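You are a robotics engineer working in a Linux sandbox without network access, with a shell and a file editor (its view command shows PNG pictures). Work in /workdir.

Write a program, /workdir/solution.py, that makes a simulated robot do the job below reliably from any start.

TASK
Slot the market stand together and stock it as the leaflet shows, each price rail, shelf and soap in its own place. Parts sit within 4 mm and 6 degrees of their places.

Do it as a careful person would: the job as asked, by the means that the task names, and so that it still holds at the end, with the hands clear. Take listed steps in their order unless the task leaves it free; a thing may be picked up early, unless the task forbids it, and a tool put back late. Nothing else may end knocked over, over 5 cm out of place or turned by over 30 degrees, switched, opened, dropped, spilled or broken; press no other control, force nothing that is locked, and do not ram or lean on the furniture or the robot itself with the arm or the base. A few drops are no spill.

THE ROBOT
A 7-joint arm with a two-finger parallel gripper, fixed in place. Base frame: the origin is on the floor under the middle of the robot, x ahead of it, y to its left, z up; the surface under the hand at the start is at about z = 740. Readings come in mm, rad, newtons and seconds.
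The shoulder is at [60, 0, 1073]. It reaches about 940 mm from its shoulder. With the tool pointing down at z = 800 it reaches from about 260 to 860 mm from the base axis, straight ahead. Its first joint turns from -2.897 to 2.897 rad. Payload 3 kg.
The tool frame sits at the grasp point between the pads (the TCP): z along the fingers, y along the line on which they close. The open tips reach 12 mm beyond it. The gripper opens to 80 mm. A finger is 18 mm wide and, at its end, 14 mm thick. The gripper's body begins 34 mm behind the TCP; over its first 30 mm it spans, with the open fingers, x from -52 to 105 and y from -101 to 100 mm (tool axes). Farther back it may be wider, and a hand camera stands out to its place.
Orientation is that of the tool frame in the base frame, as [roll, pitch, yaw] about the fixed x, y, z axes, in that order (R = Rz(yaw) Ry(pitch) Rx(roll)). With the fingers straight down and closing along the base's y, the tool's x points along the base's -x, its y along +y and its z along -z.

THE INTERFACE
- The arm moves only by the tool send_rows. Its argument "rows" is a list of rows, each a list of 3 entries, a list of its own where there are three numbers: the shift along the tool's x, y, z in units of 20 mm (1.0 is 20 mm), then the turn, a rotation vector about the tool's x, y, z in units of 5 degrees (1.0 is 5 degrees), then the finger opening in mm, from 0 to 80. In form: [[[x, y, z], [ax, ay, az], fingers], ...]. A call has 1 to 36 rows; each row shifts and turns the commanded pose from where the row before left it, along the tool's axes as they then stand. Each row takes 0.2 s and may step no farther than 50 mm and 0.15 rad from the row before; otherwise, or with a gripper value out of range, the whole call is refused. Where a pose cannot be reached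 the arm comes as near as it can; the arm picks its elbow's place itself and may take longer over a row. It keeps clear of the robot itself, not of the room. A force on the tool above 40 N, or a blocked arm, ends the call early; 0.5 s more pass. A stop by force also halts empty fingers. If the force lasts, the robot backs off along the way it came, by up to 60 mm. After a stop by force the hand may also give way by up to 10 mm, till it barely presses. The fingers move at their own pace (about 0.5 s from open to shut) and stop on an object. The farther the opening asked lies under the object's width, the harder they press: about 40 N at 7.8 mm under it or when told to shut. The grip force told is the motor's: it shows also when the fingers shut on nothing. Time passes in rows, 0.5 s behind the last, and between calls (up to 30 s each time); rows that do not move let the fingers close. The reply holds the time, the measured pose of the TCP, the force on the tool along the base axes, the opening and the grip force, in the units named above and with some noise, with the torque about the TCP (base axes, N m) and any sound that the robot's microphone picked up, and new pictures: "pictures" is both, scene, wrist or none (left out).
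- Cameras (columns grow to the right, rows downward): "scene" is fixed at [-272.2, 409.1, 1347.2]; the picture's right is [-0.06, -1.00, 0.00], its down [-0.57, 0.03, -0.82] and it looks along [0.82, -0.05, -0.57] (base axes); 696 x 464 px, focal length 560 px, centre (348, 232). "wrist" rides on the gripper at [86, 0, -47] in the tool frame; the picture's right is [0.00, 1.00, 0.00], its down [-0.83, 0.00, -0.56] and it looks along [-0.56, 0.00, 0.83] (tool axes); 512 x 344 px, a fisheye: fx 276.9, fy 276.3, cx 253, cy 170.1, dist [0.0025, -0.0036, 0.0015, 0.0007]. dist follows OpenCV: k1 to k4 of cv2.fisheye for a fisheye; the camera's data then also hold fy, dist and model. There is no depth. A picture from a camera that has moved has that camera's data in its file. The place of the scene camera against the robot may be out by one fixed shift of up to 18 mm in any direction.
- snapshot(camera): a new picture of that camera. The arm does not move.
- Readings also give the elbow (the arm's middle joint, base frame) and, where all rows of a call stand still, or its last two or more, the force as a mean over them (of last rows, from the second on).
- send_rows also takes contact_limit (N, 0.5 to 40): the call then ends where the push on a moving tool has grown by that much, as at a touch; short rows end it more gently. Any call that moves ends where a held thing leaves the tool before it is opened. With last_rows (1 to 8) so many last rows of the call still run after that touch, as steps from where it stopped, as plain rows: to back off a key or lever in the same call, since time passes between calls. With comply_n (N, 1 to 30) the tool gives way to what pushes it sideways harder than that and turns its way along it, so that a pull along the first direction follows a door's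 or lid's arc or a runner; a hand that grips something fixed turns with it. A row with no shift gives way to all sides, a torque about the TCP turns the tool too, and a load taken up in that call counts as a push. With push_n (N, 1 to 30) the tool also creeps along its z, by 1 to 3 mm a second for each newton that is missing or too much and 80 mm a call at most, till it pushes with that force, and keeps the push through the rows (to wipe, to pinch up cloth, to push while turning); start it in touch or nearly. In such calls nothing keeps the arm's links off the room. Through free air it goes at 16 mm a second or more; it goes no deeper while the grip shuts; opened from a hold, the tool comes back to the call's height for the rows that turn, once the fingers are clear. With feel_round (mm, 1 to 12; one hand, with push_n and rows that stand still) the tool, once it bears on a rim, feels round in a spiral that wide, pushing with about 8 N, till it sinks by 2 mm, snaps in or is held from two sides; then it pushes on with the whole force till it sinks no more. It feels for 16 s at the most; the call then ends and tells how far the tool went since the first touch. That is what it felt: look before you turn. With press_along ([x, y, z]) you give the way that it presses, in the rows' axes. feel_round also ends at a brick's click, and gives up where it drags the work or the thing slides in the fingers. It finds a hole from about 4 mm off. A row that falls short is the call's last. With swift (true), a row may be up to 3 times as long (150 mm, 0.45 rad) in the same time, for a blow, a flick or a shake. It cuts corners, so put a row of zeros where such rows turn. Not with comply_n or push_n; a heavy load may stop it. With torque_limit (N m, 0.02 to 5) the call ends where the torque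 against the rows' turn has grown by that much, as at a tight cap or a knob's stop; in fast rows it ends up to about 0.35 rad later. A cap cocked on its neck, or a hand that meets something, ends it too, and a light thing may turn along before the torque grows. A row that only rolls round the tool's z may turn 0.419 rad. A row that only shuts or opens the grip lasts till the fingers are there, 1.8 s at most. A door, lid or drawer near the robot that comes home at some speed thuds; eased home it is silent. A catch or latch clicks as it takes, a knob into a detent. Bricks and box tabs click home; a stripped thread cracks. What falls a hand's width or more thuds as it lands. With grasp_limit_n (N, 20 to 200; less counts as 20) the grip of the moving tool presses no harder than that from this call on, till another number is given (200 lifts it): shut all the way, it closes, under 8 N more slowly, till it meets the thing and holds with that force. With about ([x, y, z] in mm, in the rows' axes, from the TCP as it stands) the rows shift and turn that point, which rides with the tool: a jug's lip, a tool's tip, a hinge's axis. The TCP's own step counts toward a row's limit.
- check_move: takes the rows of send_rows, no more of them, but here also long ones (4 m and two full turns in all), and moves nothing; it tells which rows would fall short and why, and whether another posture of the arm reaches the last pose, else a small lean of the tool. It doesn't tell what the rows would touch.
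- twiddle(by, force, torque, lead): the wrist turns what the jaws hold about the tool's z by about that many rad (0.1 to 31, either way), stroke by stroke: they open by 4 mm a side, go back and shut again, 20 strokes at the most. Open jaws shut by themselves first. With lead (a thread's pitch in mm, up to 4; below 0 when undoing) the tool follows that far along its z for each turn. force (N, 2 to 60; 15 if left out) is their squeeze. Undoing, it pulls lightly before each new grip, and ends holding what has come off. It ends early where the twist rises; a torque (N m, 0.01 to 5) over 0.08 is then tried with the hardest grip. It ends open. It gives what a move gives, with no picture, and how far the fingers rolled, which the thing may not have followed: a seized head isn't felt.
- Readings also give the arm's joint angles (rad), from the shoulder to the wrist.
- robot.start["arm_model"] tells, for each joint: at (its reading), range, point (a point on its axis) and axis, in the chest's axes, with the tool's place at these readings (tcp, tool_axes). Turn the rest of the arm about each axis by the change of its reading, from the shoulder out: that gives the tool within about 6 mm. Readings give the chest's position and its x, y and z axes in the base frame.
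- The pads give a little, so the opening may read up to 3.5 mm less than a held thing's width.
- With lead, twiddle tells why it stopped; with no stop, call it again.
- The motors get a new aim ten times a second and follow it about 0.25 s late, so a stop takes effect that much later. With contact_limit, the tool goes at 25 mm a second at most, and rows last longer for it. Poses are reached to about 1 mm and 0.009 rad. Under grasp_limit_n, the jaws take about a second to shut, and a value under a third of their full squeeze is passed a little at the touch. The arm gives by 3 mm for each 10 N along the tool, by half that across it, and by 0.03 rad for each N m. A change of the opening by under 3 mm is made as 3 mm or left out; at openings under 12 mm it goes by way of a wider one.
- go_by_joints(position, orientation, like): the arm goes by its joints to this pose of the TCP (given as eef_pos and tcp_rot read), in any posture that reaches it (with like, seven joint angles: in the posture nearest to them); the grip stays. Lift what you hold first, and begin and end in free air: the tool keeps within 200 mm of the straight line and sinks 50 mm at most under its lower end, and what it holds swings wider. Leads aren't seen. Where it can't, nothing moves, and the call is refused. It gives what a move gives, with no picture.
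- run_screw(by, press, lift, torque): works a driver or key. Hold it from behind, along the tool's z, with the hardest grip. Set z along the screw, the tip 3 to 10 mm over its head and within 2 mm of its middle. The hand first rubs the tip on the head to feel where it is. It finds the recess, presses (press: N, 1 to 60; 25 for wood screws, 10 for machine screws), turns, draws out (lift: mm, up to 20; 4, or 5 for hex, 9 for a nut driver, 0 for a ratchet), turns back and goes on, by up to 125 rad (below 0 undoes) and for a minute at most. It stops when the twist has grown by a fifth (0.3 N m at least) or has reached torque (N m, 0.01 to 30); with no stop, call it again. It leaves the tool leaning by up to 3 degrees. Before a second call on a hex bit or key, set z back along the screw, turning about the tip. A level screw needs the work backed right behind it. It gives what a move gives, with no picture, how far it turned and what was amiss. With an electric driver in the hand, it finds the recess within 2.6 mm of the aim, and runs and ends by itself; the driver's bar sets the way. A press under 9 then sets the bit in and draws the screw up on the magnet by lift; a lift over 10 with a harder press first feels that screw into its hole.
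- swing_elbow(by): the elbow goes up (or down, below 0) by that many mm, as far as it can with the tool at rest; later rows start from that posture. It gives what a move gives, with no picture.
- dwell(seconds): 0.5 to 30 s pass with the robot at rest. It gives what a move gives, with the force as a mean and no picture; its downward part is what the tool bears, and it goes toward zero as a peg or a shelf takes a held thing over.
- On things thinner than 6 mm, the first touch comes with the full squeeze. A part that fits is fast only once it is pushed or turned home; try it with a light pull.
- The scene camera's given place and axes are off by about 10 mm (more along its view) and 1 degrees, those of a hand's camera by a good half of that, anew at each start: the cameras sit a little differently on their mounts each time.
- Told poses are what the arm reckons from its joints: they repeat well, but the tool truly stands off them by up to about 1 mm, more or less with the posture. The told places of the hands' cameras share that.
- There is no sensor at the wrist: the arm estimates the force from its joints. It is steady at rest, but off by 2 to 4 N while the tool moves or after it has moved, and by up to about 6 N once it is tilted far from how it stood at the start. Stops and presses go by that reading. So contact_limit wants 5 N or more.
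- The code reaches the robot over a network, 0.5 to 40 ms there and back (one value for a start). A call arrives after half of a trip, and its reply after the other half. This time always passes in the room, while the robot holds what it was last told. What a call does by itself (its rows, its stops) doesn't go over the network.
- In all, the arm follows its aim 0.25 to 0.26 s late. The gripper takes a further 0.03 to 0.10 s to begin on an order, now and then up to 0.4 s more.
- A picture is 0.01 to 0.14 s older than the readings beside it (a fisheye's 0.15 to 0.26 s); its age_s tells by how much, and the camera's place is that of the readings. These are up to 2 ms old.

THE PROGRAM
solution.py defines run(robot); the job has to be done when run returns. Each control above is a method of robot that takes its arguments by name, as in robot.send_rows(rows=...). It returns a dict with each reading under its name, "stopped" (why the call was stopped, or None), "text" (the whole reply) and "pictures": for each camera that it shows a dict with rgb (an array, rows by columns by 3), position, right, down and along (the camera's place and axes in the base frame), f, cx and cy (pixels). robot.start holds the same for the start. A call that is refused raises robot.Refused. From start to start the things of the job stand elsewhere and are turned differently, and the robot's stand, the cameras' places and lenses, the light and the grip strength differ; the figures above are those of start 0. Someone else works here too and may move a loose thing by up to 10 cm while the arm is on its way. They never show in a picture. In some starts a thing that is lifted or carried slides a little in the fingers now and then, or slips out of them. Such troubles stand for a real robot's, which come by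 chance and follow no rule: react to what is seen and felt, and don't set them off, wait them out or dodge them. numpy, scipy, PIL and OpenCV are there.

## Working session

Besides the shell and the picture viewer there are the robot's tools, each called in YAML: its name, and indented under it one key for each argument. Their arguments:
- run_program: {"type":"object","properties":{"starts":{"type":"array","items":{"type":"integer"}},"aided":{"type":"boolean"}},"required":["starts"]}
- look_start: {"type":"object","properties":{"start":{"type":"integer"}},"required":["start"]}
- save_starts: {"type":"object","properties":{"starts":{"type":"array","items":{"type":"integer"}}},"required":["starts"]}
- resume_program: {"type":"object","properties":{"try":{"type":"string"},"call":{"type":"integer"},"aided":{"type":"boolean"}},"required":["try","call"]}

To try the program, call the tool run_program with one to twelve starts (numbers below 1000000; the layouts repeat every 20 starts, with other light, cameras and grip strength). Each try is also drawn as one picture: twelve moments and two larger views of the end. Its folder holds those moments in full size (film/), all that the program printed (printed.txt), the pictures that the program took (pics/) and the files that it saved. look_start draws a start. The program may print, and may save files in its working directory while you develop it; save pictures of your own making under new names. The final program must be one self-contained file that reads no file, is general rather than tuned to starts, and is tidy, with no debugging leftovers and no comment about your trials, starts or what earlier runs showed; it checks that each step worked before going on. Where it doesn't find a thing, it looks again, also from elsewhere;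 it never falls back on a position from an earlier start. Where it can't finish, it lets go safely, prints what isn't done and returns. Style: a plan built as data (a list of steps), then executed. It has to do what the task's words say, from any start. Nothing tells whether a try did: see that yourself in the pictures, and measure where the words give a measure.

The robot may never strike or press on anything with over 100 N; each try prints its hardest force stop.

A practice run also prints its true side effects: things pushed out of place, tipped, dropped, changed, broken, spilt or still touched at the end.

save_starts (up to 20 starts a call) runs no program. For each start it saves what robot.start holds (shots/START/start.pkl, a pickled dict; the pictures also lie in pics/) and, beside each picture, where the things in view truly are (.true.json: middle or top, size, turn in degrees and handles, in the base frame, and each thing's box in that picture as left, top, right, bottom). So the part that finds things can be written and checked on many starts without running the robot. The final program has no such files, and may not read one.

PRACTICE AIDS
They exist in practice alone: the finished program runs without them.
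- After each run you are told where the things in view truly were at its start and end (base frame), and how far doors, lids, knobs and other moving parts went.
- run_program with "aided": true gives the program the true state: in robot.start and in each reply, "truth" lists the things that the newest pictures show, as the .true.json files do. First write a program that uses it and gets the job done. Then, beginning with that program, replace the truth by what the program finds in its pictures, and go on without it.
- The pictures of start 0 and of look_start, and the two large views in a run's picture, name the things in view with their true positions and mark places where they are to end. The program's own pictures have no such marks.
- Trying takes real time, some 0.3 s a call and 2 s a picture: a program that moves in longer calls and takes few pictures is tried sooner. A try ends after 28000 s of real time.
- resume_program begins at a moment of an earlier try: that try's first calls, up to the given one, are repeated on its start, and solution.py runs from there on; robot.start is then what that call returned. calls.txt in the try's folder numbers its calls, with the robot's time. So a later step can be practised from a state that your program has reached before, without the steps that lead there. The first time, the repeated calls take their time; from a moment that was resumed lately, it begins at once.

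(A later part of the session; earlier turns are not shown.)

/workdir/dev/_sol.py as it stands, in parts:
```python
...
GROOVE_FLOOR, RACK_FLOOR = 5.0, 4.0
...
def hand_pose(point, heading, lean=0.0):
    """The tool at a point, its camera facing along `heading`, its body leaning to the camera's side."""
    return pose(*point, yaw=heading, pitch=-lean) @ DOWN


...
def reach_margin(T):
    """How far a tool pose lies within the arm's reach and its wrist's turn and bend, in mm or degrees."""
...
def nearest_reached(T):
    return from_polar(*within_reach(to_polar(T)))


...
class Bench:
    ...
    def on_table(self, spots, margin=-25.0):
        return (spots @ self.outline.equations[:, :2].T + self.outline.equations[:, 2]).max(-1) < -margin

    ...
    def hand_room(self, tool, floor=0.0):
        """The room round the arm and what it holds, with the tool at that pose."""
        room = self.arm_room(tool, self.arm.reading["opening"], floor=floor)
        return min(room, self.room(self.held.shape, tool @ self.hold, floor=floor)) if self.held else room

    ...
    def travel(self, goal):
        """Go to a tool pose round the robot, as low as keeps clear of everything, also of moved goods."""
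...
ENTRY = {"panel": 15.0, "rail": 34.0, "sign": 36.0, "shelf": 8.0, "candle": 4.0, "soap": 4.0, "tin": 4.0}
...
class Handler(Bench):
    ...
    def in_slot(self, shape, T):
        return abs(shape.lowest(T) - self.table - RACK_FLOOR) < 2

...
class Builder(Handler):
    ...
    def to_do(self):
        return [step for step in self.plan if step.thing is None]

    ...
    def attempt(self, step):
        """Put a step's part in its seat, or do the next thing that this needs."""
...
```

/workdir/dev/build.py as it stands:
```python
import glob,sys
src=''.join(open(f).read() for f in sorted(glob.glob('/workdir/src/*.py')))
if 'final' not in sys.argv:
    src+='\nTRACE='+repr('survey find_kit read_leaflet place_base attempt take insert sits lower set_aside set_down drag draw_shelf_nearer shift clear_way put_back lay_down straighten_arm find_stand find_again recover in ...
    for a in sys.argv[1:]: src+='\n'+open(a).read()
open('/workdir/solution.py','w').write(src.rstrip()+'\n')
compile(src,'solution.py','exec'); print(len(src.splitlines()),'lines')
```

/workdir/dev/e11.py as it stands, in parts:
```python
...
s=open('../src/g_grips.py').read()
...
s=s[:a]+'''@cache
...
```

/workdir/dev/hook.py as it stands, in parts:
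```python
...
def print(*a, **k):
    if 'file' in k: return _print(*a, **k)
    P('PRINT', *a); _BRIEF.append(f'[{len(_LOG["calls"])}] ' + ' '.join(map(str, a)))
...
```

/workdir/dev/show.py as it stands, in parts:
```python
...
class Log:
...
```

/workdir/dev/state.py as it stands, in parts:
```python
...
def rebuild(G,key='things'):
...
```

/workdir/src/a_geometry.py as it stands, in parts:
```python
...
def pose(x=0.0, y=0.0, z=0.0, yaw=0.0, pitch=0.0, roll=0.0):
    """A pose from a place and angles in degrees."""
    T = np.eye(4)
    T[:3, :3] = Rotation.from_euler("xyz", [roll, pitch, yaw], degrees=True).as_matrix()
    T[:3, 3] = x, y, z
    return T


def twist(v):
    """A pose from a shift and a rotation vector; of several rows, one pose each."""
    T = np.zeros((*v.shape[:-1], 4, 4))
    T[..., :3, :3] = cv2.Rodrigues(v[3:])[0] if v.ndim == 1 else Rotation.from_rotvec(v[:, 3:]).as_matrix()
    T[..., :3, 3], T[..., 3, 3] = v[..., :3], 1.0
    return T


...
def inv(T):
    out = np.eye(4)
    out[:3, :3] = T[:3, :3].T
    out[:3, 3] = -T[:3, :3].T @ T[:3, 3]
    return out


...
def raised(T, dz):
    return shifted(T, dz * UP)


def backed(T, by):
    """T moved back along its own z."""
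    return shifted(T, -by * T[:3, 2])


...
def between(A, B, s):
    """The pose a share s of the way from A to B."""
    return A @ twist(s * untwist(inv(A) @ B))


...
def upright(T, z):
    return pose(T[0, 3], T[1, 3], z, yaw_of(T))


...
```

```bash
cd /workdir; cat src/i_job.py
```

```text
# ---------------------------------------------------------------- doing the job


# The ways in which a part can rest on the bare table, besides the right way up.
LYING = {"panel": (pose(pitch=90), pose(pitch=-90)), "shelf": (pose(pitch=90), pose(pitch=-90)),
         "soap": (pose(roll=90), pose(pitch=90))}
SEAT_SPARE = -1.3                     # at a seat, whose surroundings are well known, the hand needs less room


class Builder(Handler):
    """Carries out the plan, and makes way where a part can't go to its seat as things stand."""

    def __init__(self, robot):
        super().__init__(robot)
        self.plan = []

    def to_do(self):
        return [step for step in self.plan if step.thing is None]

    def in_its_turn(self, thing):
        """The bench as it will be when a thing's step has come, and the place of the thing's seat then."""
        earlier = list(itertools.takewhile(lambda step: step.kind != thing.kind, self.to_do()))
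        bench, gone = copy.copy(self), {step.kind for step in earlier}
        bench.things = [other for other in self.things if other.seat is not None or other.kind not in gone]
        bench.things += [Thing(step.kind, SHAPES[step.kind], self.base.T @ step.seat, step.seat) for step in earlier]
        seat = self.base.T @ self.to_do()[len(earlier)].seat
        return bench, Place(bench, thing, seat, *bench.loose(ENTRY), spare=SEAT_SPARE)

    def needed_space(self, thing):
        """The stand's parts that are still to come, and the hand where it will take and put them."""
        space = []
        for step in self.to_do():
            part = Thing(step.kind, SHAPES[step.kind], self.base.T @ step.seat)
            if part.family not in LOOSE:
                space += [part, *(Thing("hand", hand_shape(30), other.T @ turn @ grip.T)
                                  for other in (part, *self.loose(ENTRY)) if other.kind == step.kind and other is not thing
                                  for grip in usual_grips(step.kind) for turn in turns_of(step.kind))]
        return space

    def table_spots(self, thing, rest, others):
        """Poses on the bare table for a thing that lies like `rest`, the near and roomy ones first."""
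        shape, turn = thing.shape, 360 if thing.shape.round and rest[2, 2] > 0.5 else 20
        points = np.vstack([apply(other.T, other.shape.skin) for other in others])
        foot = apply(rest, lattice(shape.low, shape.high, 25))
        taken = cKDTree(points[points[:, 2] < foot[:, 2].max() + 10, :2])
        spots = np.array([(*point, yaw) for point in lattice(SHOULDER[:2] - 900, SHOULDER[:2] + 900, 15)
                          if self.on_table(point, 25) for yaw in range(0, 360, turn)])
        feet = apply_each(turned_to(np.eye(4), spots), np.unique(foot * [1, 1, 0], axis=0))[..., :2]
        room = taken.query(feet, distance_upper_bound=50)[0].min(1).clip(max=50) * self.on_table(feet, 15).all(1)
        awkward = (abs(np.linalg.norm(spots[:, :2] - SHOULDER[:2], axis=1) - 560) - 130).clip(min=0)
        cost = 0.5 * np.linalg.norm(spots[:, :2] - thing.middle[:2], axis=1) - 8 * room + 3 * awkward
        cost += 200 * ~self.on_table(spots[:, :2], 70)
        spots, chosen = spots[room > 14][np.argsort(cost[room > 14])], []
        while len(spots) and len(chosen) < 60:
            chosen.append(turned_to(rest, spots[:1])[0])
            near = np.linalg.norm(spots[:, :2] - spots[0, :2], axis=1) < 50
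            spots = spots[~near | (abs(wrap(spots[:, 2] - spots[0, 2])) > 30)]
        return chosen

    def free_spots(self, thing, avoid=()):
        """Poses in which a thing can be left: on the panels' rack, in a slot or on the table."""
        shape, others, spots = thing.shape, [*self.besides(thing), *avoid], []
        if thing.family == "sign":
            spots += [self.panel_rack.T @ pose(0, y, 20, 90) for y in (0, -30, 30, -55, 55)]
        if thing.family == "panel":
            spots += [slot @ pose(yaw=turn) for slot in self.slots for turn in (90, -90)]
        if thing.family in ("rail", "sign"):
            spots += [slot @ pose(x) @ shape.laid(pose(pitch=turn), 0)
                      for slot in self.slots for x in (0, -50, 50) for turn in (90, -90)]
        spots = [T for T in spots if clearance(shape, T, [other for other in others if other.family != "rack"]) > 14]
        for turn in (*[np.eye(4)] * (thing.family != "panel"), *LYING.get(thing.family, [pose(roll=90)])):
            spots += self.table_spots(thing, shape.laid(turn, self.table), others)
        return spots

    def shift(self, thing, grips, keep_clear=()):
        """Move a thing toward a spot from which it can go to its seat in its turn; False if there is no way."""
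        start, (later, seat) = Place(self, thing, thing.T), self.in_its_turn(thing)
        if not start.allows(grips):
            return False
        for avoid in ([*keep_clear, *self.needed_space(thing)], keep_clear):
            spots = [Place(self, thing, T, spare=1.5) for T in self.free_spots(thing, avoid)]
            move = route(start, spots, grips, (0.0, 15.0) if thing.family in GOODS and thing.T[2, 2] < 0.9 else (0.0,),
                         lambda T: link(Place(later, thing, T, spare=2.0), seat, usual_grips(thing.kind)))
            if move:
                self.take(thing, move)
                self.set_down(move.end)
                return True
        return False

    def set_aside(self, thing, keep_clear=()):
        return any(self.shift(thing, grips(thing.kind), keep_clear) for grips in (usual_grips, all_grips))

    def look_at_far_goods(self):
        """Measure more closely the goods that the survey saw only from afar."""
        for thing in self.loose(GOODS):
            if not reachable(thing.kind, toward_robot(thing.T, 1), 20):
                with suppress(Trouble):
                    self.find_again(thing)

    def fetch_stranded(self):
        """Fetch one of the goods that the stand would cut off; False if none needs it or can be had yet."""
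        for thing in self.loose(GOODS):
            later = self.in_its_turn(thing)[0]
            if not Place(later, thing, thing.T, *later.loose(GOODS), spare=2.0).allows(usual_grips(thing.kind)):
                if self.set_aside(thing):
                    return True
        return False

    def clear_way(self, thing, goal, grips):
        """Set aside a thing that keeps the hand from another or from its seat; False if none can be."""
        for families in (LOOSE, ENTRY):
            loose = [other for other in self.loose(families) if other is not thing]
            start, end = Place(self, thing, thing.T, *loose), Place(self, thing, goal, *loose, spare=SEAT_SPARE)
            move = link(start, end, grips) or link(start, start, grips)
            if move:
                tools = [backed(T @ move.grip.T, by) for T in (move.start, move.end) for by in (0, 20)]
                arm = [Thing("hand", hand_shape(round(move.grip.opening)), tool) for tool in tools]
                arm += [Thing("arm", FOREARM_SHAPE, forearm_pose(tool)) for tool in tools]
                room = {other: clearance(other.shape, other.T, arm) for other in loose}
                return any(self.set_aside(other, arm) for other in sorted(room, key=room.get) if room[other] < 6)
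        return False

    def draw_shelf_nearer(self, shelf):
        """Slide a shelf along its bars until the hand can reach down on it."""
        if not self.measure(shelf, [self.look_at(shelf.middle)]):
            self.find_again(shelf)
        T, others = toward_robot(shelf.T), [thing for thing in self.besides(shelf) if thing.family != "rack"]
        distance = 5
        while (not reachable(shelf.kind, T @ pose(y=-distance), 14)
               and clearance(shelf.shape, T @ pose(y=-distance - 5), others) > 5 and distance < 110):
            distance += 5
        pocket = min(POCKETS[shelf.kind.split()[0]], key=abs)
        self.drag(shelf, T @ pose(pocket, -3, POCKET_FLOOR + 1.1), 0, distance + 6)
        shelf.T = T @ pose(y=-distance)

    def place_base(self):
        """Choose the stand's front, and draw the base nearer if a seat is out of reach."""
        def pull_needed(T):
            along = toward_robot(T)[:3, 1]
            return next((d for d in range(0, 70, 5) if all(
                reachable(step.kind, shifted(T, -d * along) @ step.seat, 10) for step in self.plan)), 70)

        def cost(T):
            aside = abs(wrap(yaw_of(T) + 90 - bearing_of(T[:3, 3])))
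            blocked = sum(not Place(self, Thing(step.kind, SHAPES[step.kind], T), T @ step.seat, *self.loose(), spare=SEAT_SPARE)
                          .allows(usual_grips(step.kind)) for step in self.plan)
            return aside / 5 + pull_needed(T) + 5 * blocked + 500 * (aside > 115)

        self.move_stand(min((self.base.T @ pose(yaw=turn) for turn in (0, 180)), key=cost))
        distance = pull_needed(self.base.T)
        if distance:
            T = toward_robot(self.base.T)
            after = Thing("base", self.base.shape, shifted(self.base.T, -distance * T[:3, 1]))
            for thing in self.loose():
                if clearance(thing.shape, thing.T, [after]) < 8:
                    self.set_aside(thing, [after])
            self.measure_stand([self.look_at(self.base.middle)])
            T = toward_robot(self.base.T)
            depth = apply(inv(T) @ self.base.T, self.base.shape.skin)[:, 1].max()
            self.drag(self.base, T @ pose(0, depth + 13, 9), 80, distance + 7)
            self.move_stand(shifted(self.base.T, -distance * T[:3, 1]))
            self.measure_stand([self.look_at(self.base.middle)])

    def put_in(self, step, thing, move):
        seat = inv(self.base.T) @ move.end
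        self.take(thing, move)
        self.insert(step, seat)
        step.thing, thing.seat, thing.T = thing, seat, self.base.T @ seat
        self.check([step], [self.look_at(thing.middle, 25, 55, 260)])

    def attempt(self, step):
        """Put a step's part in its seat, or do the next thing that this needs."""
        if step.kind in self.missing:
            self.find_kit([])
        if len(self.stand()) == 1:
            self.place_base()
        if step.kind.split()[-1] not in GOODS and self.fetch_stranded():
            return
        part = Thing(step.kind, SHAPES[step.kind], self.base.T @ step.seat)
        in_seat = [thing for thing in self.loose(ENTRY) if clearance(part.shape, part.T, [thing]) < 1]
        if any(self.set_aside(thing, [part]) for thing in in_seat if thing.kind != step.kind):
            return
        things = [thing for thing in in_seat or self.loose(ENTRY) if thing.kind == step.kind]
        seats = {thing: Place(self, thing, part.T, spare=SEAT_SPARE) for thing in things}
        for grips in (usual_grips(step.kind), all_grips(step.kind)):
            moves = {thing: link(Place(self, thing, thing.T), seats[thing], grips) for thing in things}
            for thing in sorted(filter(moves.get, things), key=lambda thing: moves[thing].cost):
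                return self.put_in(step, thing, moves[thing])
            for thing in things:
                if thing.family == "shelf" and thing.level and thing.T[2, 2] > 0.9 and not reachable(thing.kind, toward_robot(thing.T), 4):
                    return self.draw_shelf_nearer(thing)
                seat_free = seats[thing].allows(usual_grips(step.kind))
                if seat_free and self.shift(thing, grips) or self.clear_way(thing, part.T, grips):
                    return
        for thing in things:
            self.find_again(thing)
        raise Trouble(f"the {step.kind} can't be reached" if things else f"no {step.kind} is to be seen")

    def check(self, steps, views):
        """Take back the steps whose parts the views don't show in their seats."""
        self.measure_stand(views)
        for step in steps:
            if not self.sits(step.thing, views):
                print(f"The {step.kind} doesn't sit right.")
                step.thing = None

    def put_back(self):
        """Leave the held part where it came from, or else wherever its hold allows."""
        thing, grip = self.held, Grip(inv(self.hold), self.grasp.width, self.grasp.opening, least=0.5)
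        for T in [thing.T] * thing.level + self.free_spots(thing):
            cost, spot = Place(self, thing, T).way(grip)
            if cost < np.inf:
                return self.set_down(spot)
        self.lay_down()
        self.find_again(thing)

    def lay_down(self):
        """Lower the held part until it meets something, and let go."""
        self.arm.feel(raised(self.arm.tool, self.table - self.held.shape.lowest(self.arm.tool @ self.hold) - 5), 4.0, 6.0)
        self.let_go()

    def recover(self):
        """Get the hand free after trouble, and see where its part has gone."""
        thing = self.held
        if thing and self.arm.empty:
            self.held, thing.T = None, self.arm.tool @ self.hold
            self.arm.grip(self.grasp.opening)
            self.arm.rise(40)
            return self.find_again(thing)
        if self.aim is not None:
            self.shunned.append(self.aim)
        self.arm.rise(20, 6.0)
        if thing:
            self.put_back()

    def carry_out(self):
        """Do the first step that isn't done, until all are and a last look confirms it."""
        troubled, tries = False, {step: 0 for step in self.plan}
        while troubled or self.to_do():
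            step = next(iter(self.to_do()), self.plan[-1])
            tries[step] += 1
            if tries[step] > 20:
                raise Trouble(f"the {step.kind} can't be put in place")
            try:
                if troubled:
                    self.recover()
                else:
                    self.attempt(step)
                troubled, self.aim = False, None
                if not self.to_do():
                    self.check(self.plan, [self.look_at(self.base.middle + 90 * UP, turn, 55, 330) for turn in (-25, 25)])
            except Trouble as trouble:
                print(f"{step.kind}: {trouble}")
                troubled = True

    def withdraw(self):
        """Set down what is still held, and take the hand clear."""
        if self.held and not self.arm.empty:
            self.lay_down()
        self.held, self.arm.least_opening = None, -np.inf
        self.arm.rise(60)
        self.travel(from_polar(450, to_polar(self.arm.tool)[1], TABLE + 380, 0, 0, 0))


def run(robot):
    builder = Builder(robot)
    try:
        builder.plan = make_plan(*builder.read_leaflet(builder.survey()))
        builder.look_at_far_goods()
        builder.carry_out()
    except Trouble as trouble:
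        print(f"Giving up: {trouble}")
    with suppress(Trouble):
        builder.withdraw()
    undone = [f"{step.kind} ({step.place})" for step in builder.to_do()]
    if builder.plan and not undone:
        print("The stand is built and stocked.")
    else:
        print("Not done:", ", ".join(undone) or "the whole stand")
```

```bash
cd /workdir; cat src/f_bench.py
```

```text
# ---------------------------------------------------------------- the table and what stands on it

TABLE = 740.0
REST_HEIGHT = {"panel": RACK_FLOOR, "rail": RACK_FLOOR, "sign": RACK_FLOOR, "shelf": 14.0, "leaflet": 45.0}
LEAST_SCORE = {"base": 1.0, "shelf": 0.7, "rail": 0.55, "sign": 0.55}
KIT = ["panel pair", "sign", *(f"{ware} rail" for ware in POCKETS), "candle shelf", "soap shelf", "tin shelf",
       *(f"{colour} soap" for colour in SOAPS), *["candle"] * 2, *["tin"] * 3]
RESTING = spread_of(4, 4, 0.3, 0.1, 0.1, 4)
LEANING = spread_of(4, 4, 3, 3, 3, 4)
ASTRAY = spread_of(14, 14, 0, 0, 0, 4)
GOODS_TOP = 46.0
RACKS = {"pair": block(90, 200, 20), "rail": block(240, 30, 12), "sign": block(240, 30, 12), "shelf": block(124, 80, 13)}


class Bench:
    """What is known of the table, and the looks and moves that rest on that."""

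    def __init__(self, robot):
        self.robot, self.arm = robot, Arm(robot)
        self.mount, self.scene_mount, self.table = np.zeros(6), np.zeros(6), TABLE
        self.tint = self.outline = self.base = self.panel_rack = None
        self.things, self.missing = [], list(KIT)
        self.slots = []                               # emptied ones of the racks, each with its x along it
        self.aim, self.shunned = None, []             # the tool pose now aimed at, and those that brought trouble
        self.close_views = {}                         # of the thing that has just been found again
        self.held = self.hold = self.grasp = None     # the thing in the hand, its pose in the tool frame, the grip

    def besides(self, *these):
        return [thing for thing in self.things if thing not in these and thing is not self.held]

    def on_table(self, spots, margin=-25.0):
        return (spots @ self.outline.equations[:, :2].T + self.outline.equations[:, 2]).max(-1) < -margin

    def room(self, shape, T, *but, floor=0.0):
        """The room between a shape at T and the table or anything on it."""
        return min(shape.lowest(T) - self.table - floor, clearance(shape, T, self.besides(*but)))

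    def arm_room(self, tool, opening, *but, floor=0.0):
        return min(self.room(hand_shape(round(opening)), tool, *but, floor=floor),
                   clearance(FOREARM_SHAPE, forearm_pose(tool), self.besides(*but)))

    def hand_room(self, tool, floor=0.0):
        """The room round the arm and what it holds, with the tool at that pose."""
        room = self.arm_room(tool, self.arm.reading["opening"], floor=floor)
        return min(room, self.room(self.held.shape, tool @ self.hold, floor=floor)) if self.held else room

    def clear_height(self, polar, need, floor):
        """The least height, from that of a polar pose up, at which the hand has the room that it needs."""
        heights = polar[2] + np.arange(0, 330, 10)
        return next((z for z in heights
                     if self.hand_room(from_polar(*within_reach(np.r_[polar[:2], z, polar[3:]])), floor) >= need), heights[-1])

    def travel(self, goal):
        """Go to a tool pose round the robot, as low as keeps clear of everything, also of moved goods."""
        a, b = to_polar(self.arm.tool), to_polar(goal)
        way = polar_steps(np.r_[a[:2], b[2], a[3:]], b)
        way[:, 2] = min(a[2], b[2]) if self.held else np.linspace(a[2], b[2], len(way))
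        ramp, floor = 6 * np.arange(len(way)) - 1, GOODS_TOP * (gap(self.arm.tool, goal) > 90)
        needs = np.minimum(self.hand_room(self.arm.tool) + ramp, self.hand_room(goal) + ramp[::-1]).clip(max=18)
        z = np.array([a[2], *(self.clear_height(polar, need, floor) for polar, need in zip(way[1:-1], needs[1:])), b[2]])
        z = np.minimum(np.maximum.accumulate(z), np.maximum.accumulate(z[::-1])[::-1])
        way[:, 2] = maximum_filter1d(z, 3)
        corners = [a, *map(within_reach, [way[0], *way, way[-1]]), b]
        path = [from_polar(*within_reach(polar)) for ends in zip(corners, corners[1:]) for polar in polar_steps(*ends, 33)[1:]]
        if not self.arm.follow([*path[:-1], goal, goal]):
            raise Trouble(f"the arm was {self.arm.reading['stopped']}")

    def straighten_arm(self):
        """Bring a wandered elbow back, at a place where this barely moves the hand."""
        if self.arm.twisted:
            goal = from_polar(490, to_polar(self.arm.tool)[1], TABLE + 390, 0, 0, 0)
            with suppress(Trouble):
                self.travel(goal)
            self.arm.untwist_at(goal)

    def scene(self, shot=None):
        view = View(shot or self.robot.snapshot(camera="scene")["pictures"]["scene"], self.scene_mount, self.arm.tool)
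        classify(view, table_tint([view]))
        return view

    def picture(self):
        self.arm.follow([], 2)
        shot = self.robot.snapshot(camera="wrist")["pictures"]["wrist"]
        view = View(shot, self.mount, self.arm.tool, self.arm.reading["opening"])
        if self.tint is not None:
            classify(view, self.tint)
        return view

    def open_view(self):
        if self.arm.opening < 80 and not self.held:
            self.arm.grip(80)
        return self.picture()

    def look_at(self, point, turn=0.0, dip=65.0, distance=280.0):
        """Take a picture of a point, from the robot's side or `turn` degrees round from it."""
        for flatter, farther, share in sorted(itertools.product((0, 10, -10, 20), (0, 50, 110), (1, 0.5, 0)),
                                              key=lambda c: abs(c[0]) * 4 + c[1] - 150 * c[2]):
            heading = bearing_of(point) + turn * share
            T = hand_pose((0, 0, 0), heading, CAMERA_DIP - dip + flatter)
            eye = apply(pose(*point, heading, dip - flatter), (-distance - farther, 0, 0))
            T = shifted(T, eye - apply(T, CAMERA_AT))
            if reach_margin(T) > 0 and self.hand_room(T) > 20:
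                self.travel(T)
                break
        return self.open_view()

    def look_down(self, radius, bearing):
        """A picture from high above the table."""
        self.travel(from_polar(*within_reach(np.array([radius, bearing, TABLE + 350, 0, 14, 0]))))
        return self.open_view()

    def rest(self, kind):
        family = kind.split()[-1]
        return pose(z=self.table + REST_HEIGHT.get(family, 0.0), roll=60.0 if family == "leaflet" else 0.0)

    def candidates(self, kind, views, margin=-25.0):
        corners = self.outline.points[self.outline.vertices]
        rest, low, high = self.rest(kind), corners.min(0) + margin, corners.max(0) - margin
        found = search(views, SHAPES[kind], rest, low, high, lambda spots: self.on_table(spots, margin))
        return [(score, T) for score, T in found if score > LEAST_SCORE.get(kind.split()[-1], 0.4)]

    def spot(self, kind, views):
        """The pose of a thing that is none of the known ones; else None."""
        shape, others, best = SHAPES[kind], self.besides(), (0.0, None)
        solid = [t for t in others if t.family != "rack" or kind.split()[-1] not in REST_HEIGHT]
        for score, T in self.candidates(kind, views):
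            racks = self.rack_of(kind, T) if T[2, 3] > self.table + 2 else []
            fit = fit_widely(views, shape, T, RESTING, ASTRAY * (shape.radius > 50), others + racks)
            if fit.share > 0.7 and fit.good and clearance(shape, fit.T, solid) > -2.5 and score + fit.share > best[0]:
                best = score + fit.share, fit.T
        return best[1]

    def survey(self):
        """Look the table over, calibrate the hand camera and find everything."""
        scene = self.scene(self.robot.start["pictures"]["scene"])
        spots = scene.on_level(np.argwhere(bluish(scene.smooth))[:, ::-1], TABLE) - SHOULDER
        spots = spots[np.linalg.norm(spots[:, :2], axis=1) < 850]
        bearing = np.mean(np.percentile(np.degrees(np.arctan2(spots[:, 1], spots[:, 0])), (1, 99))) if len(spots) else 0
        self.arm.line(raised(self.arm.tool, TABLE + 350 - self.arm.tool[2, 3]))
        views = []
        for turns in ((30, 0, -30), (-60, 60), (90, -90)):
            views += [self.look_down(540, bearing + turn) for turn in turns]
            self.learn_table(views)
            found = [(score * sum(fit.merit for fit in base_fits(views, T, 0) if fit.share > 0.7), T)
                     for score, T in self.candidates("base", views)]
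            merit, T = max(found, key=lambda entry: entry[0], default=(0, None))
            if merit > 80:
                break
        else:
            raise Trouble("the base is nowhere to be seen")
        views = self.calibrate_on(T, views)
        self.learn_table(views)
        self.find_kit(views)
        align(scene, self.things, self.base.middle)
        return views

    def learn_table(self, views):
        self.tint, spots = table_tint(views), []
        for view in views:
            classify(view, self.tint)
            bare = cv2.erode((view.classes["table"] > 204).astype(np.uint8), np.ones((5, 5)))
            spots.append(view.on_level(np.argwhere(bare)[::5, ::-1], self.table)[:, :2])
        spots = np.vstack(spots)
        spots = spots[np.linalg.norm(spots - SHOULDER[:2], axis=1) < 1150]
        if len(spots) < 100:
            raise Trouble("the table is nowhere to be seen")
        self.outline = ConvexHull(spots)

    def calibrate_on(self, T, views):
        """Calibrate the camera on the base, whose height is felt with the fingertips."""
        top = apply(T, (0, 0, 20))
        views = views + [self.look_at(top, *how, 300) for how in ((-75, 66), (0, 50), (85, 66), (0, 72))]
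        self.arm.grip(0)
        self.travel(hand_pose(top + 45 * UP, bearing_of(top)))
        if self.arm.feel(raised(self.arm.tool, -70), 1.5, 6.0):
            raise Trouble("the base isn't where it was seen")
        self.table = self.arm.tool[2, 3] - FINGER_TIP - 20
        self.arm.line(raised(self.arm.tool, 40))
        for stage in range(3):
            fits = base_fits(views, T, stage)
            clear = [(view, fit.T) for view, fit in zip(views, fits) if fit.share > 0.8 and fit.count > 100]
            if len(clear) < 2:
                raise Trouble("the base doesn't show clearly")
            T = calibrate(*zip(*clear), self.table, 0.2)[0]
        self.base = Thing("base", SHAPES["base"], T, np.eye(4))
        self.things.append(self.base)
        return views

    def find_kit(self, views):
        """Find the missing parts in the views, or else from elsewhere."""
        bearing = bearing_of(self.base.middle)
        for radius, turn in [(None, 0), *itertools.product((400, 720), (35, 5, -25))]:
            views = views if radius is None else [self.look_down(radius, bearing + turn)]
            for kind in list(self.missing) if views else []:
                T = self.spot(kind, views)
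                if T is not None:
                    self.missing.remove(kind)
                    self.add(kind, T)
            if not self.missing:
                break

    def rack_of(self, kind, T):
        family = kind.split()[-1]
        return [Thing("rack", RACKS[family], upright(T, self.table))] if family in RACKS else []

    def add(self, kind, T):
        """Note a thing and the rack that it rests in."""
        self.things += self.rack_of(kind, T)
        if kind == "panel pair":
            self.panel_rack = self.things[-1]
            self.things += [Thing("panel", SHAPES["panel"], T @ pose(x, 0, RACK_FLOOR))
                            for x in (-PANEL_PITCH / 2, PANEL_PITCH / 2)]
        else:
            self.things.append(Thing(kind, SHAPES[kind], toward_robot(T, 180)))

    def read_leaflet(self, views):
        """The wares from the lowest tier up, and the soaps from left to right."""
        shape, bearing = SHAPES["leaflet"], bearing_of(self.base.middle)
        leaflet = Thing("leaflet", shape, None)
        for turn in (0, 15, -15, 30, -30):
            readings = []
            for _, T in self.candidates("leaflet", views, margin=-80.0):
                fit = fit_edges(views, shape, T, spread_of(8, 4, 6, 1, 3, 3), about=T @ pose(*shape.middle[:2]))
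                readings.append((*read_plan(views, fit.T), fit.T))
            quality, wares, soaps, T = max(readings, key=lambda reading: reading[0], default=(0,) * 4)
            if quality > 0.4:
                leaflet.T = T
                self.things = [*self.besides(leaflet), leaflet]
            if quality > 0.6:
                return wares, soaps
            ahead = apply(pose(*SHOULDER[:2], self.table + 45, bearing + turn), (880, 0, 0))
            views = [self.look_at(T[:3, 3] if quality > 0.4 else ahead, turn, 48, 280 if quality > 0.4 else 400)]
        raise Trouble("the leaflet can't be read")


def base_fits(views, T, stage):
    """The base as each view alone shows it; each stage of the calibration allows less slack."""
    slack, reaches = ((1.0, (16, 12, 8, 4, 2, 2)), (0.4, (8, 4, 3, 2, 2)), (0.1, (4, 3, 2, 2)))[stage]
    return [fit_edges([view], SHAPES["base"], T, slack * spread_of(15, 15, 15, 2, 2, 3), (), reaches, slack=12.0)
            for view in views]


def read_plan(views, T):
    """The order of the tiers and of the soaps that best fits the leaflet's view from above."""
    @cache
    def shown(colour, x, tier):
        dot = apply(T, level(oblong(x, RISERS[tier] + TAB_AT, 12, 3) * PLAN_SCALE, 0))
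        hits, count = np.sum([np.sum(sample(view, colour, dot), -1) for view in views], 0)
        return hits / max(count, 1)

    def quality(wares, soaps):
        dots = {"tin": ["yellow"] * 3, "candle": ["lilac"] * 2, "soap": soaps}
        return min(np.mean([shown(colour, x, tier) for colour, x in zip(dots[ware], POCKETS[ware])])
                   for tier, ware in enumerate(wares))

    return max((quality(wares, soaps), wares, soaps)
               for wares in itertools.permutations(POCKETS) for soaps in itertools.permutations(SOAPS))
```

```bash
cd /workdir; python dev/build.py; cat dev/dry.py; cat dev/t45.py; cat dev/drops.py dev/inject.py dev/hook.py; ls -d */ | head -50; ls runs 2>/dev/null | tail -20
```

```text
2220 lines
"""Dry run of the planner on the surveyed state of logged runs: python dry.py RUN..."""
from state import *
import time
def dry(b,verbose=False):
    log=[]
    def take(thing,move):
        thing.T=move.start
        if thing.level and b.in_slot(thing.shape,thing.T): b.slots.append(upright(thing.T,b.table+RACK_FLOOR)@pose(yaw=90*(thing.kind=='panel')))
        b._t=thing; b._m=move
    def tag(m): 
        lean=np.degrees(np.arccos(-(m.start@m.grip.T)[2,2])); return f"{b._t.kind}({m.cost:.0f},L{lean:.0f},r{np.linalg.norm(m.start[:2,3]-SHOULDER[:2]):.0f})"
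    def set_down(spot):
        b._t.T=spot; b._t.level=spot[2,2]>.99 or not b.in_slot(b._t.shape,spot); log.append('ASIDE '+tag(b._m)+str(desc(spot).round()))
    def insert(step,seat):
        log.append(b._t.kind[:1]+b._t.family[:2]+str(int(b._m.grip.T[2,3]))+("" if b._m.cost<28 and b._m.grip.least>0 else tag(b._m)))
    b.take=take; b.set_down=set_down; b.insert=insert; b.check=lambda *a:None; b.look_at=lambda *a:None
    b.measure=lambda *a:True; b.measure_stand=lambda *a:True; b.find_kit=lambda *a:None
    b.drag=lambda t,tip,o,d:log.append(f'DRAG {t.kind} {d}')
    for i in range(40):
        if not b.to_do(): break
        try: b.attempt(b.to_do()[0])
        except Trouble as e: log.append(f'FAIL {e}'); break
    return log
if __name__=='__main__':
  for run in sys.argv[1:]:
    G=Log(run); b=rebuild(G,'survey'); b.missing=[]; t0=time.time()
    log=dry(b); print(run,f'{time.time()-t0:.0f}s left',len(b.to_do()),' | '.join(log),flush=True)
"""Planner matrix: a part lying in some attitude at its turn.  python t45.py RUN [kind]"""
from dry import *
import warnings; warnings.simplefilter('ignore')
def prepare(run,kind):
    G=Log(run); b=rebuild(G,'survey'); b.missing=[]
    idx=max(i for i,s in enumerate(b.plan) if s.kind==kind); att=b.attempt
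    def attempt(step):
        if b.plan.index(step)>=b.until: raise Trouble('OK')
        att(step)
    b.attempt=attempt; b.find_again=lambda t:None; b.until=idx; dry(b); b.until=idx+1
    th=next(t for t in b.loose(ENTRY) if t.kind==kind)
    if b.in_slot(th.shape,th.T): b.slots.append(upright(th.T,b.table+RACK_FLOOR)@pose(yaw=90*(kind=='panel')))
    return b,th
def case(run,kind,turns,picks=(0,7,20)):
    b,th=prepare(run,kind); saved=[(t,t.T.copy(),t.seat,t.level) for t in b.things]; steps=[s.thing for s in b.plan]; slots=list(b.slots)
    for turn in turns:
      for pick in picks:
        for t,T,seat,lv in saved: t.T,t.seat,t.level=T.copy(),seat,lv
        for s,t in zip(b.plan,steps): s.thing=t
        b.slots=list(slots); T0=th.T; th.T=shifted(th.T,(b.base.middle-th.middle)*.6)
        th.T=b.table_spots(th,th.shape.laid(turn,b.table),b.besides(th))[pick]; th.level=True; at=desc(th.T).round().astype(int)
        t0=time.time(); l=dry(b)
        print(run[-2:],kind,at,f'{time.time()-t0:.0f}s',' | '.join(l[-5:]).replace('  ',' ').replace('.','')[:260],flush=True)
CASES=[('green soap',[pose(roll=90),pose(pitch=90),pose(roll=180)]),('candle',[pose(roll=90)]),('tin',[pose(roll=90),pose(roll=180)]),('tin shelf',[pose(roll=180)]),('soap rail',[pose(roll=90)]),('sign',[pose(roll=90)]),('panel',[pose(pitch=90)])]
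if __name__=='__main__':
  for kind,turns in CASES:
    if len(sys.argv)<3 or kind in sys.argv[2:]: case(sys.argv[1],kind,turns)
DROPS = {3: [('tin rail', .3), ('soap rail', .5)], 4: [('sign', .3)], 5: [('panel', .3)], 6: [('candle', .3), ('green soap', .3), ('tin', .3)],
         9: [('tin shelf', .3), ('soap shelf', .5), ('candle shelf', .2)], 12: [('pink soap', .2), ('blue soap', .4), ('tin', .2)]}

# ======== dev only: drops on purpose, to practise recovery.  DROPS[layout] = [(kind, share of the carry)]
_LAYOUTS = np.array([[605.0, 392.0], [557.0, 427.0], [469.0, 479.0], [499.0, 488.0], [463.0, 392.0], [533.0, 413.0], [559.0, 326.0], [602.0, 519.0], [494.0, 492.0], [496.0, 421.0], [765.0, -9.0], [497.0, 524.0], [539.0, 379.0], [552.0, 489.0], [511.0, 445.0], [619.0, 481.0], [696.0, 331.0], [435.0, 544.0], [783.0, -132.0], [540.0, 526.0]])
_getattr = _Proxy.__getattr__
def _inject(s, n):
    call = _getattr(s, n)
    if n != 'send_rows': return call
    if not _B[0] or not _B[0].base: return call
    if 'todo' not in s.__dict__:
        s.todo = list(DROPS.get(int(np.linalg.norm(_LAYOUTS - _B[0].base.T[:2, 3], axis=1).argmin()), []))
    def rows_call(**k):
        b = _B[0]; rows = k['rows']
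        hit = [d for d in s.todo if b.held and d[0] == b.held.kind]
        if hit and len(rows) > 7 and 'contact_limit' not in k:
            s.todo.remove(hit[0]); i = int(hit[0][1] * (len(rows) - 2))
            P('INJECT', hit[0], i, len(rows))
            call(rows=[r if j < i else [r[0], r[1], min(80, b.grasp.width + 8)] for j, r in enumerate(rows[:i + 2])], pictures='none')
            return call(rows=[[[0, 0, 0], [0, 0, 0], 0]] * 4, pictures='none')
        return call(**k)
    return rows_call
_Proxy.__getattr__ = _inject


# ======== dev hook (not in the final program)
import pickle, time, traceback, functools, io
np.set_printoptions(precision=2, suppress=True, linewidth=200)
_LOG = {'views': [], 'fits': [], 'calls': []}
_OUT = io.StringIO(); _B = [None]; _DEPTH = [0]; _BRIEF = []
def P(*a):
    t = _B[0].arm.reading.get('time_s', 0) if _B[0] else 0
    print(f'[{len(_LOG["calls"])} {t:.0f}s]' + ' ' * _DEPTH[0], *a, file=_OUT)
def _d(T): return np.r_[T[:3, 3], Rotation.from_matrix(T[:3, :3]).as_euler('xyz', degrees=True)]
def _short(a):
    if isinstance(a, (Thing, Step)): return a.kind
    if isinstance(a, Move): return f'{a.cost:.1f} {_short(a.grip)} {_short(a.start)}->{_short(a.end)}'
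    if isinstance(a, (list, tuple)) and len(a) and isinstance(a[0], Grip): return f'{len(a)} grips'
    if isinstance(a, Grip): return 'grip' + str(_d(a.T @ DOWN).round())
    if isinstance(a, np.ndarray) and a.shape == (4, 4): return str(_d(a).round(1))
    if isinstance(a, View): return f'v{a.n}'
    if isinstance(a, (list, tuple)): return '[' + ','.join(_short(x) for x in a[:8]) + ']'
    return str(a)
def _trace(cls, name):
    f = getattr(cls, name)
    @functools.wraps(f)
    def g(self, *a, **k):
        name != 'hover' and P(name, *map(_short, a)); _DEPTH[0] += 1
        try: r = f(self, *a, **k)
        finally: _DEPTH[0] -= 1
        if r is not None: P(' ->', name, _short(r))
        return r
    setattr(cls, name, g)
for _n in TRACE:
    if hasattr(Builder, _n): _trace(Builder, _n)
_fit = fit_widely
def fit_widely(views, shape, T, sigma, span, others=(), about=None):
    r = _fit(views, shape, T, sigma, span, others, about)
    if _B[0].plan or len(shape.boxes) == 1 and not shape.paint:
        name = next((n for n, s in SHAPES.items() if s is shape), 'stand')
        hand = np.allclose(views[0].tool, np.eye(4))
        piv = pivot_of(shape, T) if about is None else about; D = inv(piv) @ r.T @ inv(T) @ piv
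        P(f'fit#{len(_LOG["fits"])}', name, 'HELD' if hand else '', _short(views), f'share {r.share:.2f} n {r.count} moved', _d(D).round(1))
        _LOG['fits'].append(dict(name=name, views=[v.n for v in views], hand=hand, T0=T, T=r.T, sigma=sigma, span=span, k=dict(about=about), share=r.share, D=_d(D),
                                 shape=(shape.boxes, shape.edges.astype(np.float32)) if name == 'stand' else None, others=[(o.kind, o.T.copy(), o.shape.boxes) for o in others]))
    return r
_SHOTS = open('shots.pkl', 'wb')
def _keep(shot):
    at = _SHOTS.tell(); pickle.dump(dict(shot), _SHOTS); _SHOTS.flush(); return {'at': at, 'model': shot.get('model')}
_scene = Bench.scene
def _scene2(self, shot=None):
    v = _scene(self, shot); v.n = len(_LOG['views']); _LOG['views'].append((_keep(shot or self.robot.shot), v.tool, v.opening, len(_LOG['calls']))); return v
Bench.scene = _scene2
_round = Arm.feel_round
def _round2(self):
    t0 = self.tool; s0 = self.reading['time_s']; _round(self)
    P('ROUND', (self.tool - t0)[:3, 3].round(1), 'rot', round(turn_between(self.tool, t0), 1), f"{self.reading['time_s'] - s0:.0f}s", str(self.reading['stopped'])[17:70])
Arm.feel_round = _round2
_pic = Bench.picture
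def _picture(self):
    v = _pic(self); v.n = len(_LOG['views']); _LOG['views'].append((_keep(self.robot.shot), v.tool, v.opening, len(_LOG['calls']))); return v
Bench.picture = _picture
_feel = Arm.feel
def _feel2(self, goal, *a, **k):
    t0 = self.tool; r = _feel(self, goal, *a, **k)
    P('feel free' if r else 'feel TOUCH', 'end-goal', (self.tool[:3, 3] - goal[:3, 3]).round(1), 'F', self.reading['force']); return r
Arm.feel = _feel2
_grip = Arm.grip
def _grip2(self, *a, **k):
    r = _grip(self, *a, **k)
    if a[0] == 0: P('grip', a, '->', r, self.reading['finger_force'], 'F', self.reading['force'])
    return r
Arm.grip = _grip2
class _Proxy:
    def __init__(s, r): s.r = r; s.start = r.start; s.Refused = r.Refused
    def __getattr__(s, n):
        def call(**k):
            r = getattr(s.r, n)(**k)
            _LOG['calls'].append((n, k, {x: y for x, y in r.items() if x != 'pictures'}))
            if n == 'snapshot':
                s.shot = dict(r['pictures'][k['camera']])
            else:
                txt = r.get('text', '')
                if r.get('stopped') and 'contact_limit' not in k and 'feel_round' not in k or 'out of reach' in txt or 'sound' in txt.lower() or 'heard' in txt.lower():
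                    P('!!', r.get('stopped'), '|', ' '.join(l for l in txt.splitlines() if any(w in l.lower() for w in ('reach', 'sound', 'heard', 'stop')))[:300])
            return r
        return call
_init = Builder.__init__
def _init2(self, robot): _init(self, robot); _B[0] = self
Builder.__init__ = _init2
_print = print
def print(*a, **k):
    if 'file' in k: return _print(*a, **k)
    P('PRINT', *a); _BRIEF.append(f'[{len(_LOG["calls"])}] ' + ' '.join(map(str, a)))
_place = Builder.place_base
def _place2(self):
    _LOG.setdefault('survey', [(t.kind, t.T.copy(), t.seat, t.shape.boxes if t.kind == 'rack' else None) for t in self.things]); P('missing', self.missing); _place(self)
Builder.place_base = _place2
_run = run
def run(robot):
    t0 = time.time()
    try: _run(_Proxy(robot))
    except Exception:
        P(traceback.format_exc()); _BRIEF.append(traceback.format_exc()[-500:])
    b = _B[0]
    _LOG.update(scene_mount=b.scene_mount, mount=b.mount, tint=b.tint, table=b.table, things=[(t.kind, t.T, t.seat, t.shape.boxes if t.kind == 'rack' else None) for t in b.things], outline=b.outline and b.outline.points[b.outline.vertices], scene=robot.start['pictures']['scene'])
    pickle.dump(_LOG, open('log.pkl', 'wb')); open('trace.txt', 'w').write(_OUT.getvalue())
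    _print('\n'.join(_BRIEF[:6] + _BRIEF[6:][-1:])[:700]); _print(f'done {sum(s.thing is not None for s in b.plan)}/17 calls {len(_LOG["calls"])} pics {len(_LOG["views"])} real {time.time() - t0:.0f}s cpu {time.process_time():.0f}s mem {__import__("resource").getrusage(0).ru_maxrss >> 10}')
dev/
pics/
runs/
shots/
src/
start0/
v/
014_start40
014_start41
014_start42
014_start43
014_start44
014_start45
014_start46
014_start49
014_start52
015_start42
015_start43
015_start47
015_start48
015_start50
015_start51
015_start53
015_start54
015_start55
015_start56
016_start0
```

```bash
cd /workdir/dev; cat state.py; cat > t49.py <<'EOF'
"""Offline check of travel(): row sizes, room and height along each carry.  python t49.py RUN..."""
from state import *
import time
class Fake:
    class Refused(Exception): pass
    def __init__(s,b): s.b=b; s.T=hand_pose((400,300,1090),40); s.stat=[]
    def reading(s):
        return dict(eef_pos=s.T[:3,3].tolist(),tcp_rot=Rotation.from_matrix(s.T[:3,:3]).as_euler('xyz').tolist(),opening=s.b.arm.opening,stopped=None)
    def send_rows(s,rows,**k):
        for r in rows:
            d=np.r_[np.array(r[0])*20,np.radians(np.array(r[1])*5)]
            if np.linalg.norm(d[:3])>50 or np.linalg.norm(d[3:])>.15: print('TOO LONG',d.round(2))
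            T=s.T@twist(d)
            for u in (.5,1):
                M=between(s.T,T,u); s.stat.append((s.b.hand_room(M),M[2,3],reach_margin(M),s.b.on_table(M[:2,3],0)))
            s.T=T
        return s.reading()
def go(b,f,goal,tag):
    f.stat=[]; t0=time.time(); r0=b.hand_room(f.T); b.travel(goal); st=np.array(f.stat)
    return f"{tag}:n{len(st)//2} room{r0:.0f}/{st[:,0].min():.0f}/{st[-1,0]:.0f} z{st[:,1].max()-740:.0f} rm{st[:,2].min():.0f}{'' if st[:,3].all() else ' OFF'} {time.time()-t0:.1f}s"
for run in sys.argv[1:]:
    G=Log(run); b=rebuild(G,'survey'); b.missing=[]; f=Fake(b); b.arm.robot=f; b.arm.reading=f.reading(); log=[]
    def take(thing,move):
        grip=move.grip; thing.T=move.start
        hovers=[nearest_reached(raised(backed(thing.T@grip.T,back),up)) for back,up in ((85,0),(32,50),(32,25))]
        a=go(b,f,max(hovers,key=lambda tool:min(b.hand_room(tool),6)),'to')
        if thing.level and b.in_slot(thing.shape,thing.T): b.slots.append(upright(thing.T,b.table+RACK_FLOOR)@pose(yaw=90*(thing.kind=='panel')))
        f.T=nearest_reached(raised(thing.T@grip.T,30)); b.arm.opening=grip.width; b.arm.reading=f.reading(); b.held,b.hold,b.grasp=thing,inv(grip.T),grip; b._a=a
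    def put(T,h):
        th=b.held; c=go(b,f,nearest_reached(raised(T@inv(b.hold),h)),'carry'); print(f'  {th.kind:13}',b._a,'|',c)
        f.T=nearest_reached(raised(backed(T@inv(b.hold),20),25)); b.held=None; b.arm.opening=80; b.arm.reading=f.reading(); th.T=T
    b.take=take; b.set_down=lambda spot:put(spot,49); b.insert=lambda step,seat:put(b.base.T@seat,ENTRY[b.held.family]+50)
    b.check=lambda *a:None; b.look_at=lambda *a:None
    b.measure=lambda *a:True; b.measure_stand=lambda *a:True; b.find_kit=lambda *a:None; b.drag=lambda *a:None
    print(run)
    for i in range(40):
        if not b.to_do(): break
        b.attempt(b.to_do()[0])
EOF
python t49.py 015_start47 015_start56
```

```text
"""Rebuild a Builder from a run's final log."""
import sys; sys.path.insert(0,'/workdir/dev')
from show import *
class R: start={'eef_pos':[400,300,1000],'tcp_rot':[np.pi,0,np.pi],'opening':80}
def rebuild(G,key='things'):
    b=Builder(R); L=G.L; b.table=L['table']; b.tint=L['tint']; b.mount=G.mount; b.outline=ConvexHull(L['outline'])
    prev=None
    for k,T,seat,bx in L[key]:
        sh=SHAPES[k] if k!='rack' else block(*(bx[0,1]-bx[0,0]))
        b.things.append(Thing(k,sh,T,seat))
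    b.panel_rack=next((t for t in b.things if t.kind=='rack' and t.shape.high[2]==20),None); b.base=b.things[0]; b.plan=make_plan(('tin','soap','candle'),SOAPS)
    for s in b.plan:
        for t in b.things:
            if t.kind==s.kind and t.seat is not None and gap(t.seat,s.seat)<1: s.thing=t
    return b
def plot(b,extra=(),name='/workdir/v/show.png'):
    im=np.full((900,900,3),255,np.uint8); c=b.base.T[:2,3]
    def px(p): return np.c_[450-(p[:,1]-c[1])*.75,450-(p[:,0]-c[0])*.75].astype(np.int32)
    cv2.polylines(im,[px(b.outline.points[b.outline.vertices])],True,(200,100,0),1)
    cv2.circle(im,tuple(px(SHOULDER[None])[0]),int(804*.75),(0,200,0),1)
    for t,col in [(t,(0,0,0)) for t in b.things]+[(t,(0,0,255)) for t in extra]:
        for u in px(apply(t.T,t.shape.skin)): cv2.circle(im,tuple(u),0,col,-1)
        if t.kind not in('rack','hand'): cv2.putText(im,t.kind,tuple(px(t.middle[None])[0]),0,0.4,(255,0,0),1)
    cv2.imwrite(name,im)
015_start47
  panel         to:n18 room30/30/30 z350 rm94 OFF 0.0s | carry:n16 room14/29/30 z199 rm67 0.1s
  panel         to:n18 room30/19/30 z222 rm78 0.0s | carry:n11 room14/24/30 z198 rm58 0.1s
  sign          to:n21 room30/23/30 z176 rm66 0.1s | carry:n21 room23/29/30 z123 rm33 0.1s
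  tin rail      to:n22 room30/30/30 z114 rm39 0.1s | carry:n16 room15/22/30 z131 rm77 0.1s
  soap rail     to:n17 room27/22/30 z138 rm79 0.1s | carry:n17 room22/20/30 z189 rm79 0.2s
  candle rail   to:n19 room24/18/30 z180 rm76 0.1s | carry:n22 room22/24/30 z211 rm75 0.2s
  tin shelf     to:n20 room28/19/30 z229 rm37 0.1s | carry:n22 room30/18/18 z233 rm35 0.2s
  soap shelf    to:n20 room11/16/30 z189 rm24 0.1s | carry:n21 room30/18/18 z232 rm22 0.3s
  candle shelf  to:n16 room11/18/30 z189 rm102 0.1s | carry:n21 room12/2/2 z229 rm59 0.3s
  sign          to:n23 room30/24/30 z235 rm45 0.1s | carry:n25 room27/19/30 z304 rm8 0.4s
  candle        to:n25 room30/26/30 z262 rm9 0.1s | carry:n27 room30/16/16 z288 rm49 0.6s
  candle        to:n13 room23/23/30 z212 rm40 0.0s | carry:n17 room21/16/16 z222 rm42 0.2s
  green soap    to:n16 room18/22/30 z222 rm44 0.0s | carry:n15 room30/19/19 z185 rm40 0.1s
  pink soap     to:n17 room24/24/30 z175 rm84 0.0s | carry:n19 room30/20/20 z201 rm96 0.2s
  blue soap     to:n22 room23/22/30 z186 rm104 0.1s | carry:n24 room25/20/20 z211 rm109 0.4s
  tin           to:n28 room27/21/30 z218 rm100 0.1s | carry:n28 room30/14/14 z141 rm89 0.3s
  tin           to:n26 room24/21/30 z133 rm85 0.1s | carry:n28 room30/14/14 z141 rm87 0.3s
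  tin           to:n26 room24/20/30 z130 rm83 0.1s | carry:n28 room30/14/14 z141 rm86 0.4s
015_start56
  panel         to:n23 room30/30/30 z350 rm67 0.0s | carry:n16 room14/29/30 z199 rm15 0.1s
  panel         to:n20 room30/20/30 z213 rm30 0.1s | carry:n11 room14/18/30 z159 rm9 0.1s
  sign          to:n22 room30/19/30 z160 rm32 0.1s | carry:n35 room23/19/19 z222 rm33 0.3s
  tin rail      to:n31 room30/23/30 z115 rm50 0.1s | carry:n42 room15/19/30 z239 rm50 0.4s
  soap rail     to:n37 room27/21/30 z136 rm49 0.1s | carry:n41 room22/21/30 z249 rm49 0.5s
  candle rail   to:n19 room24/18/30 z180 rm68 0.1s | carry:n22 room22/19/30 z211 rm47 0.2s
  tin shelf     to:n21 room28/21/30 z231 rm50 0.1s | carry:n21 room30/18/18 z183 rm89 0.2s
  soap shelf    to:n23 room11/16/30 z209 rm31 0.1s | carry:n22 room30/18/18 z233 rm29 0.3s
  candle shelf  to:n17 room11/13/30 z186 rm90 0.1s | carry:n20 room25/2/2 z229 rm30 0.3s
  sign          to:n14 room30/26/30 z196 rm33 0.0s | carry:n34 room18/18/30 z304 rm4 0.7s
  candle        to:n32 room30/24/30 z279 rm5 0.1s | carry:n19 room30/16/16 z223 rm94 0.3s
  candle        to:n18 room23/23/30 z214 rm75 0.0s | carry:n19 room25/16/16 z223 rm64 0.2s
  green soap    to:n18 room18/18/30 z212 rm93 0.0s | carry:n20 room17/20/20 z195 rm94 0.3s
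  pink soap     to:n12 room29/29/30 z186 rm89 0.0s | carry:n17 room30/20/20 z210 rm89 0.2s
  blue soap     to:n12 room23/23/30 z186 rm86 0.0s | carry:n16 room30/20/20 z210 rm73 0.2s
  tin           to:n23 room27/23/30 z187 rm75 0.1s | carry:n25 room30/14/14 z141 rm88 0.3s
  tin           to:n26 room24/22/30 z131 rm83 0.1s | carry:n28 room30/14/14 z141 rm84 0.3s
  tin           to:n21 room24/24/30 z126 rm83 0.1s | carry:n23 room30/14/14 z136 rm84 0.3s
```

```bash
cd /workdir; python dev/build.py dev/drops.py dev/inject.py
```

```text
2245 lines
```

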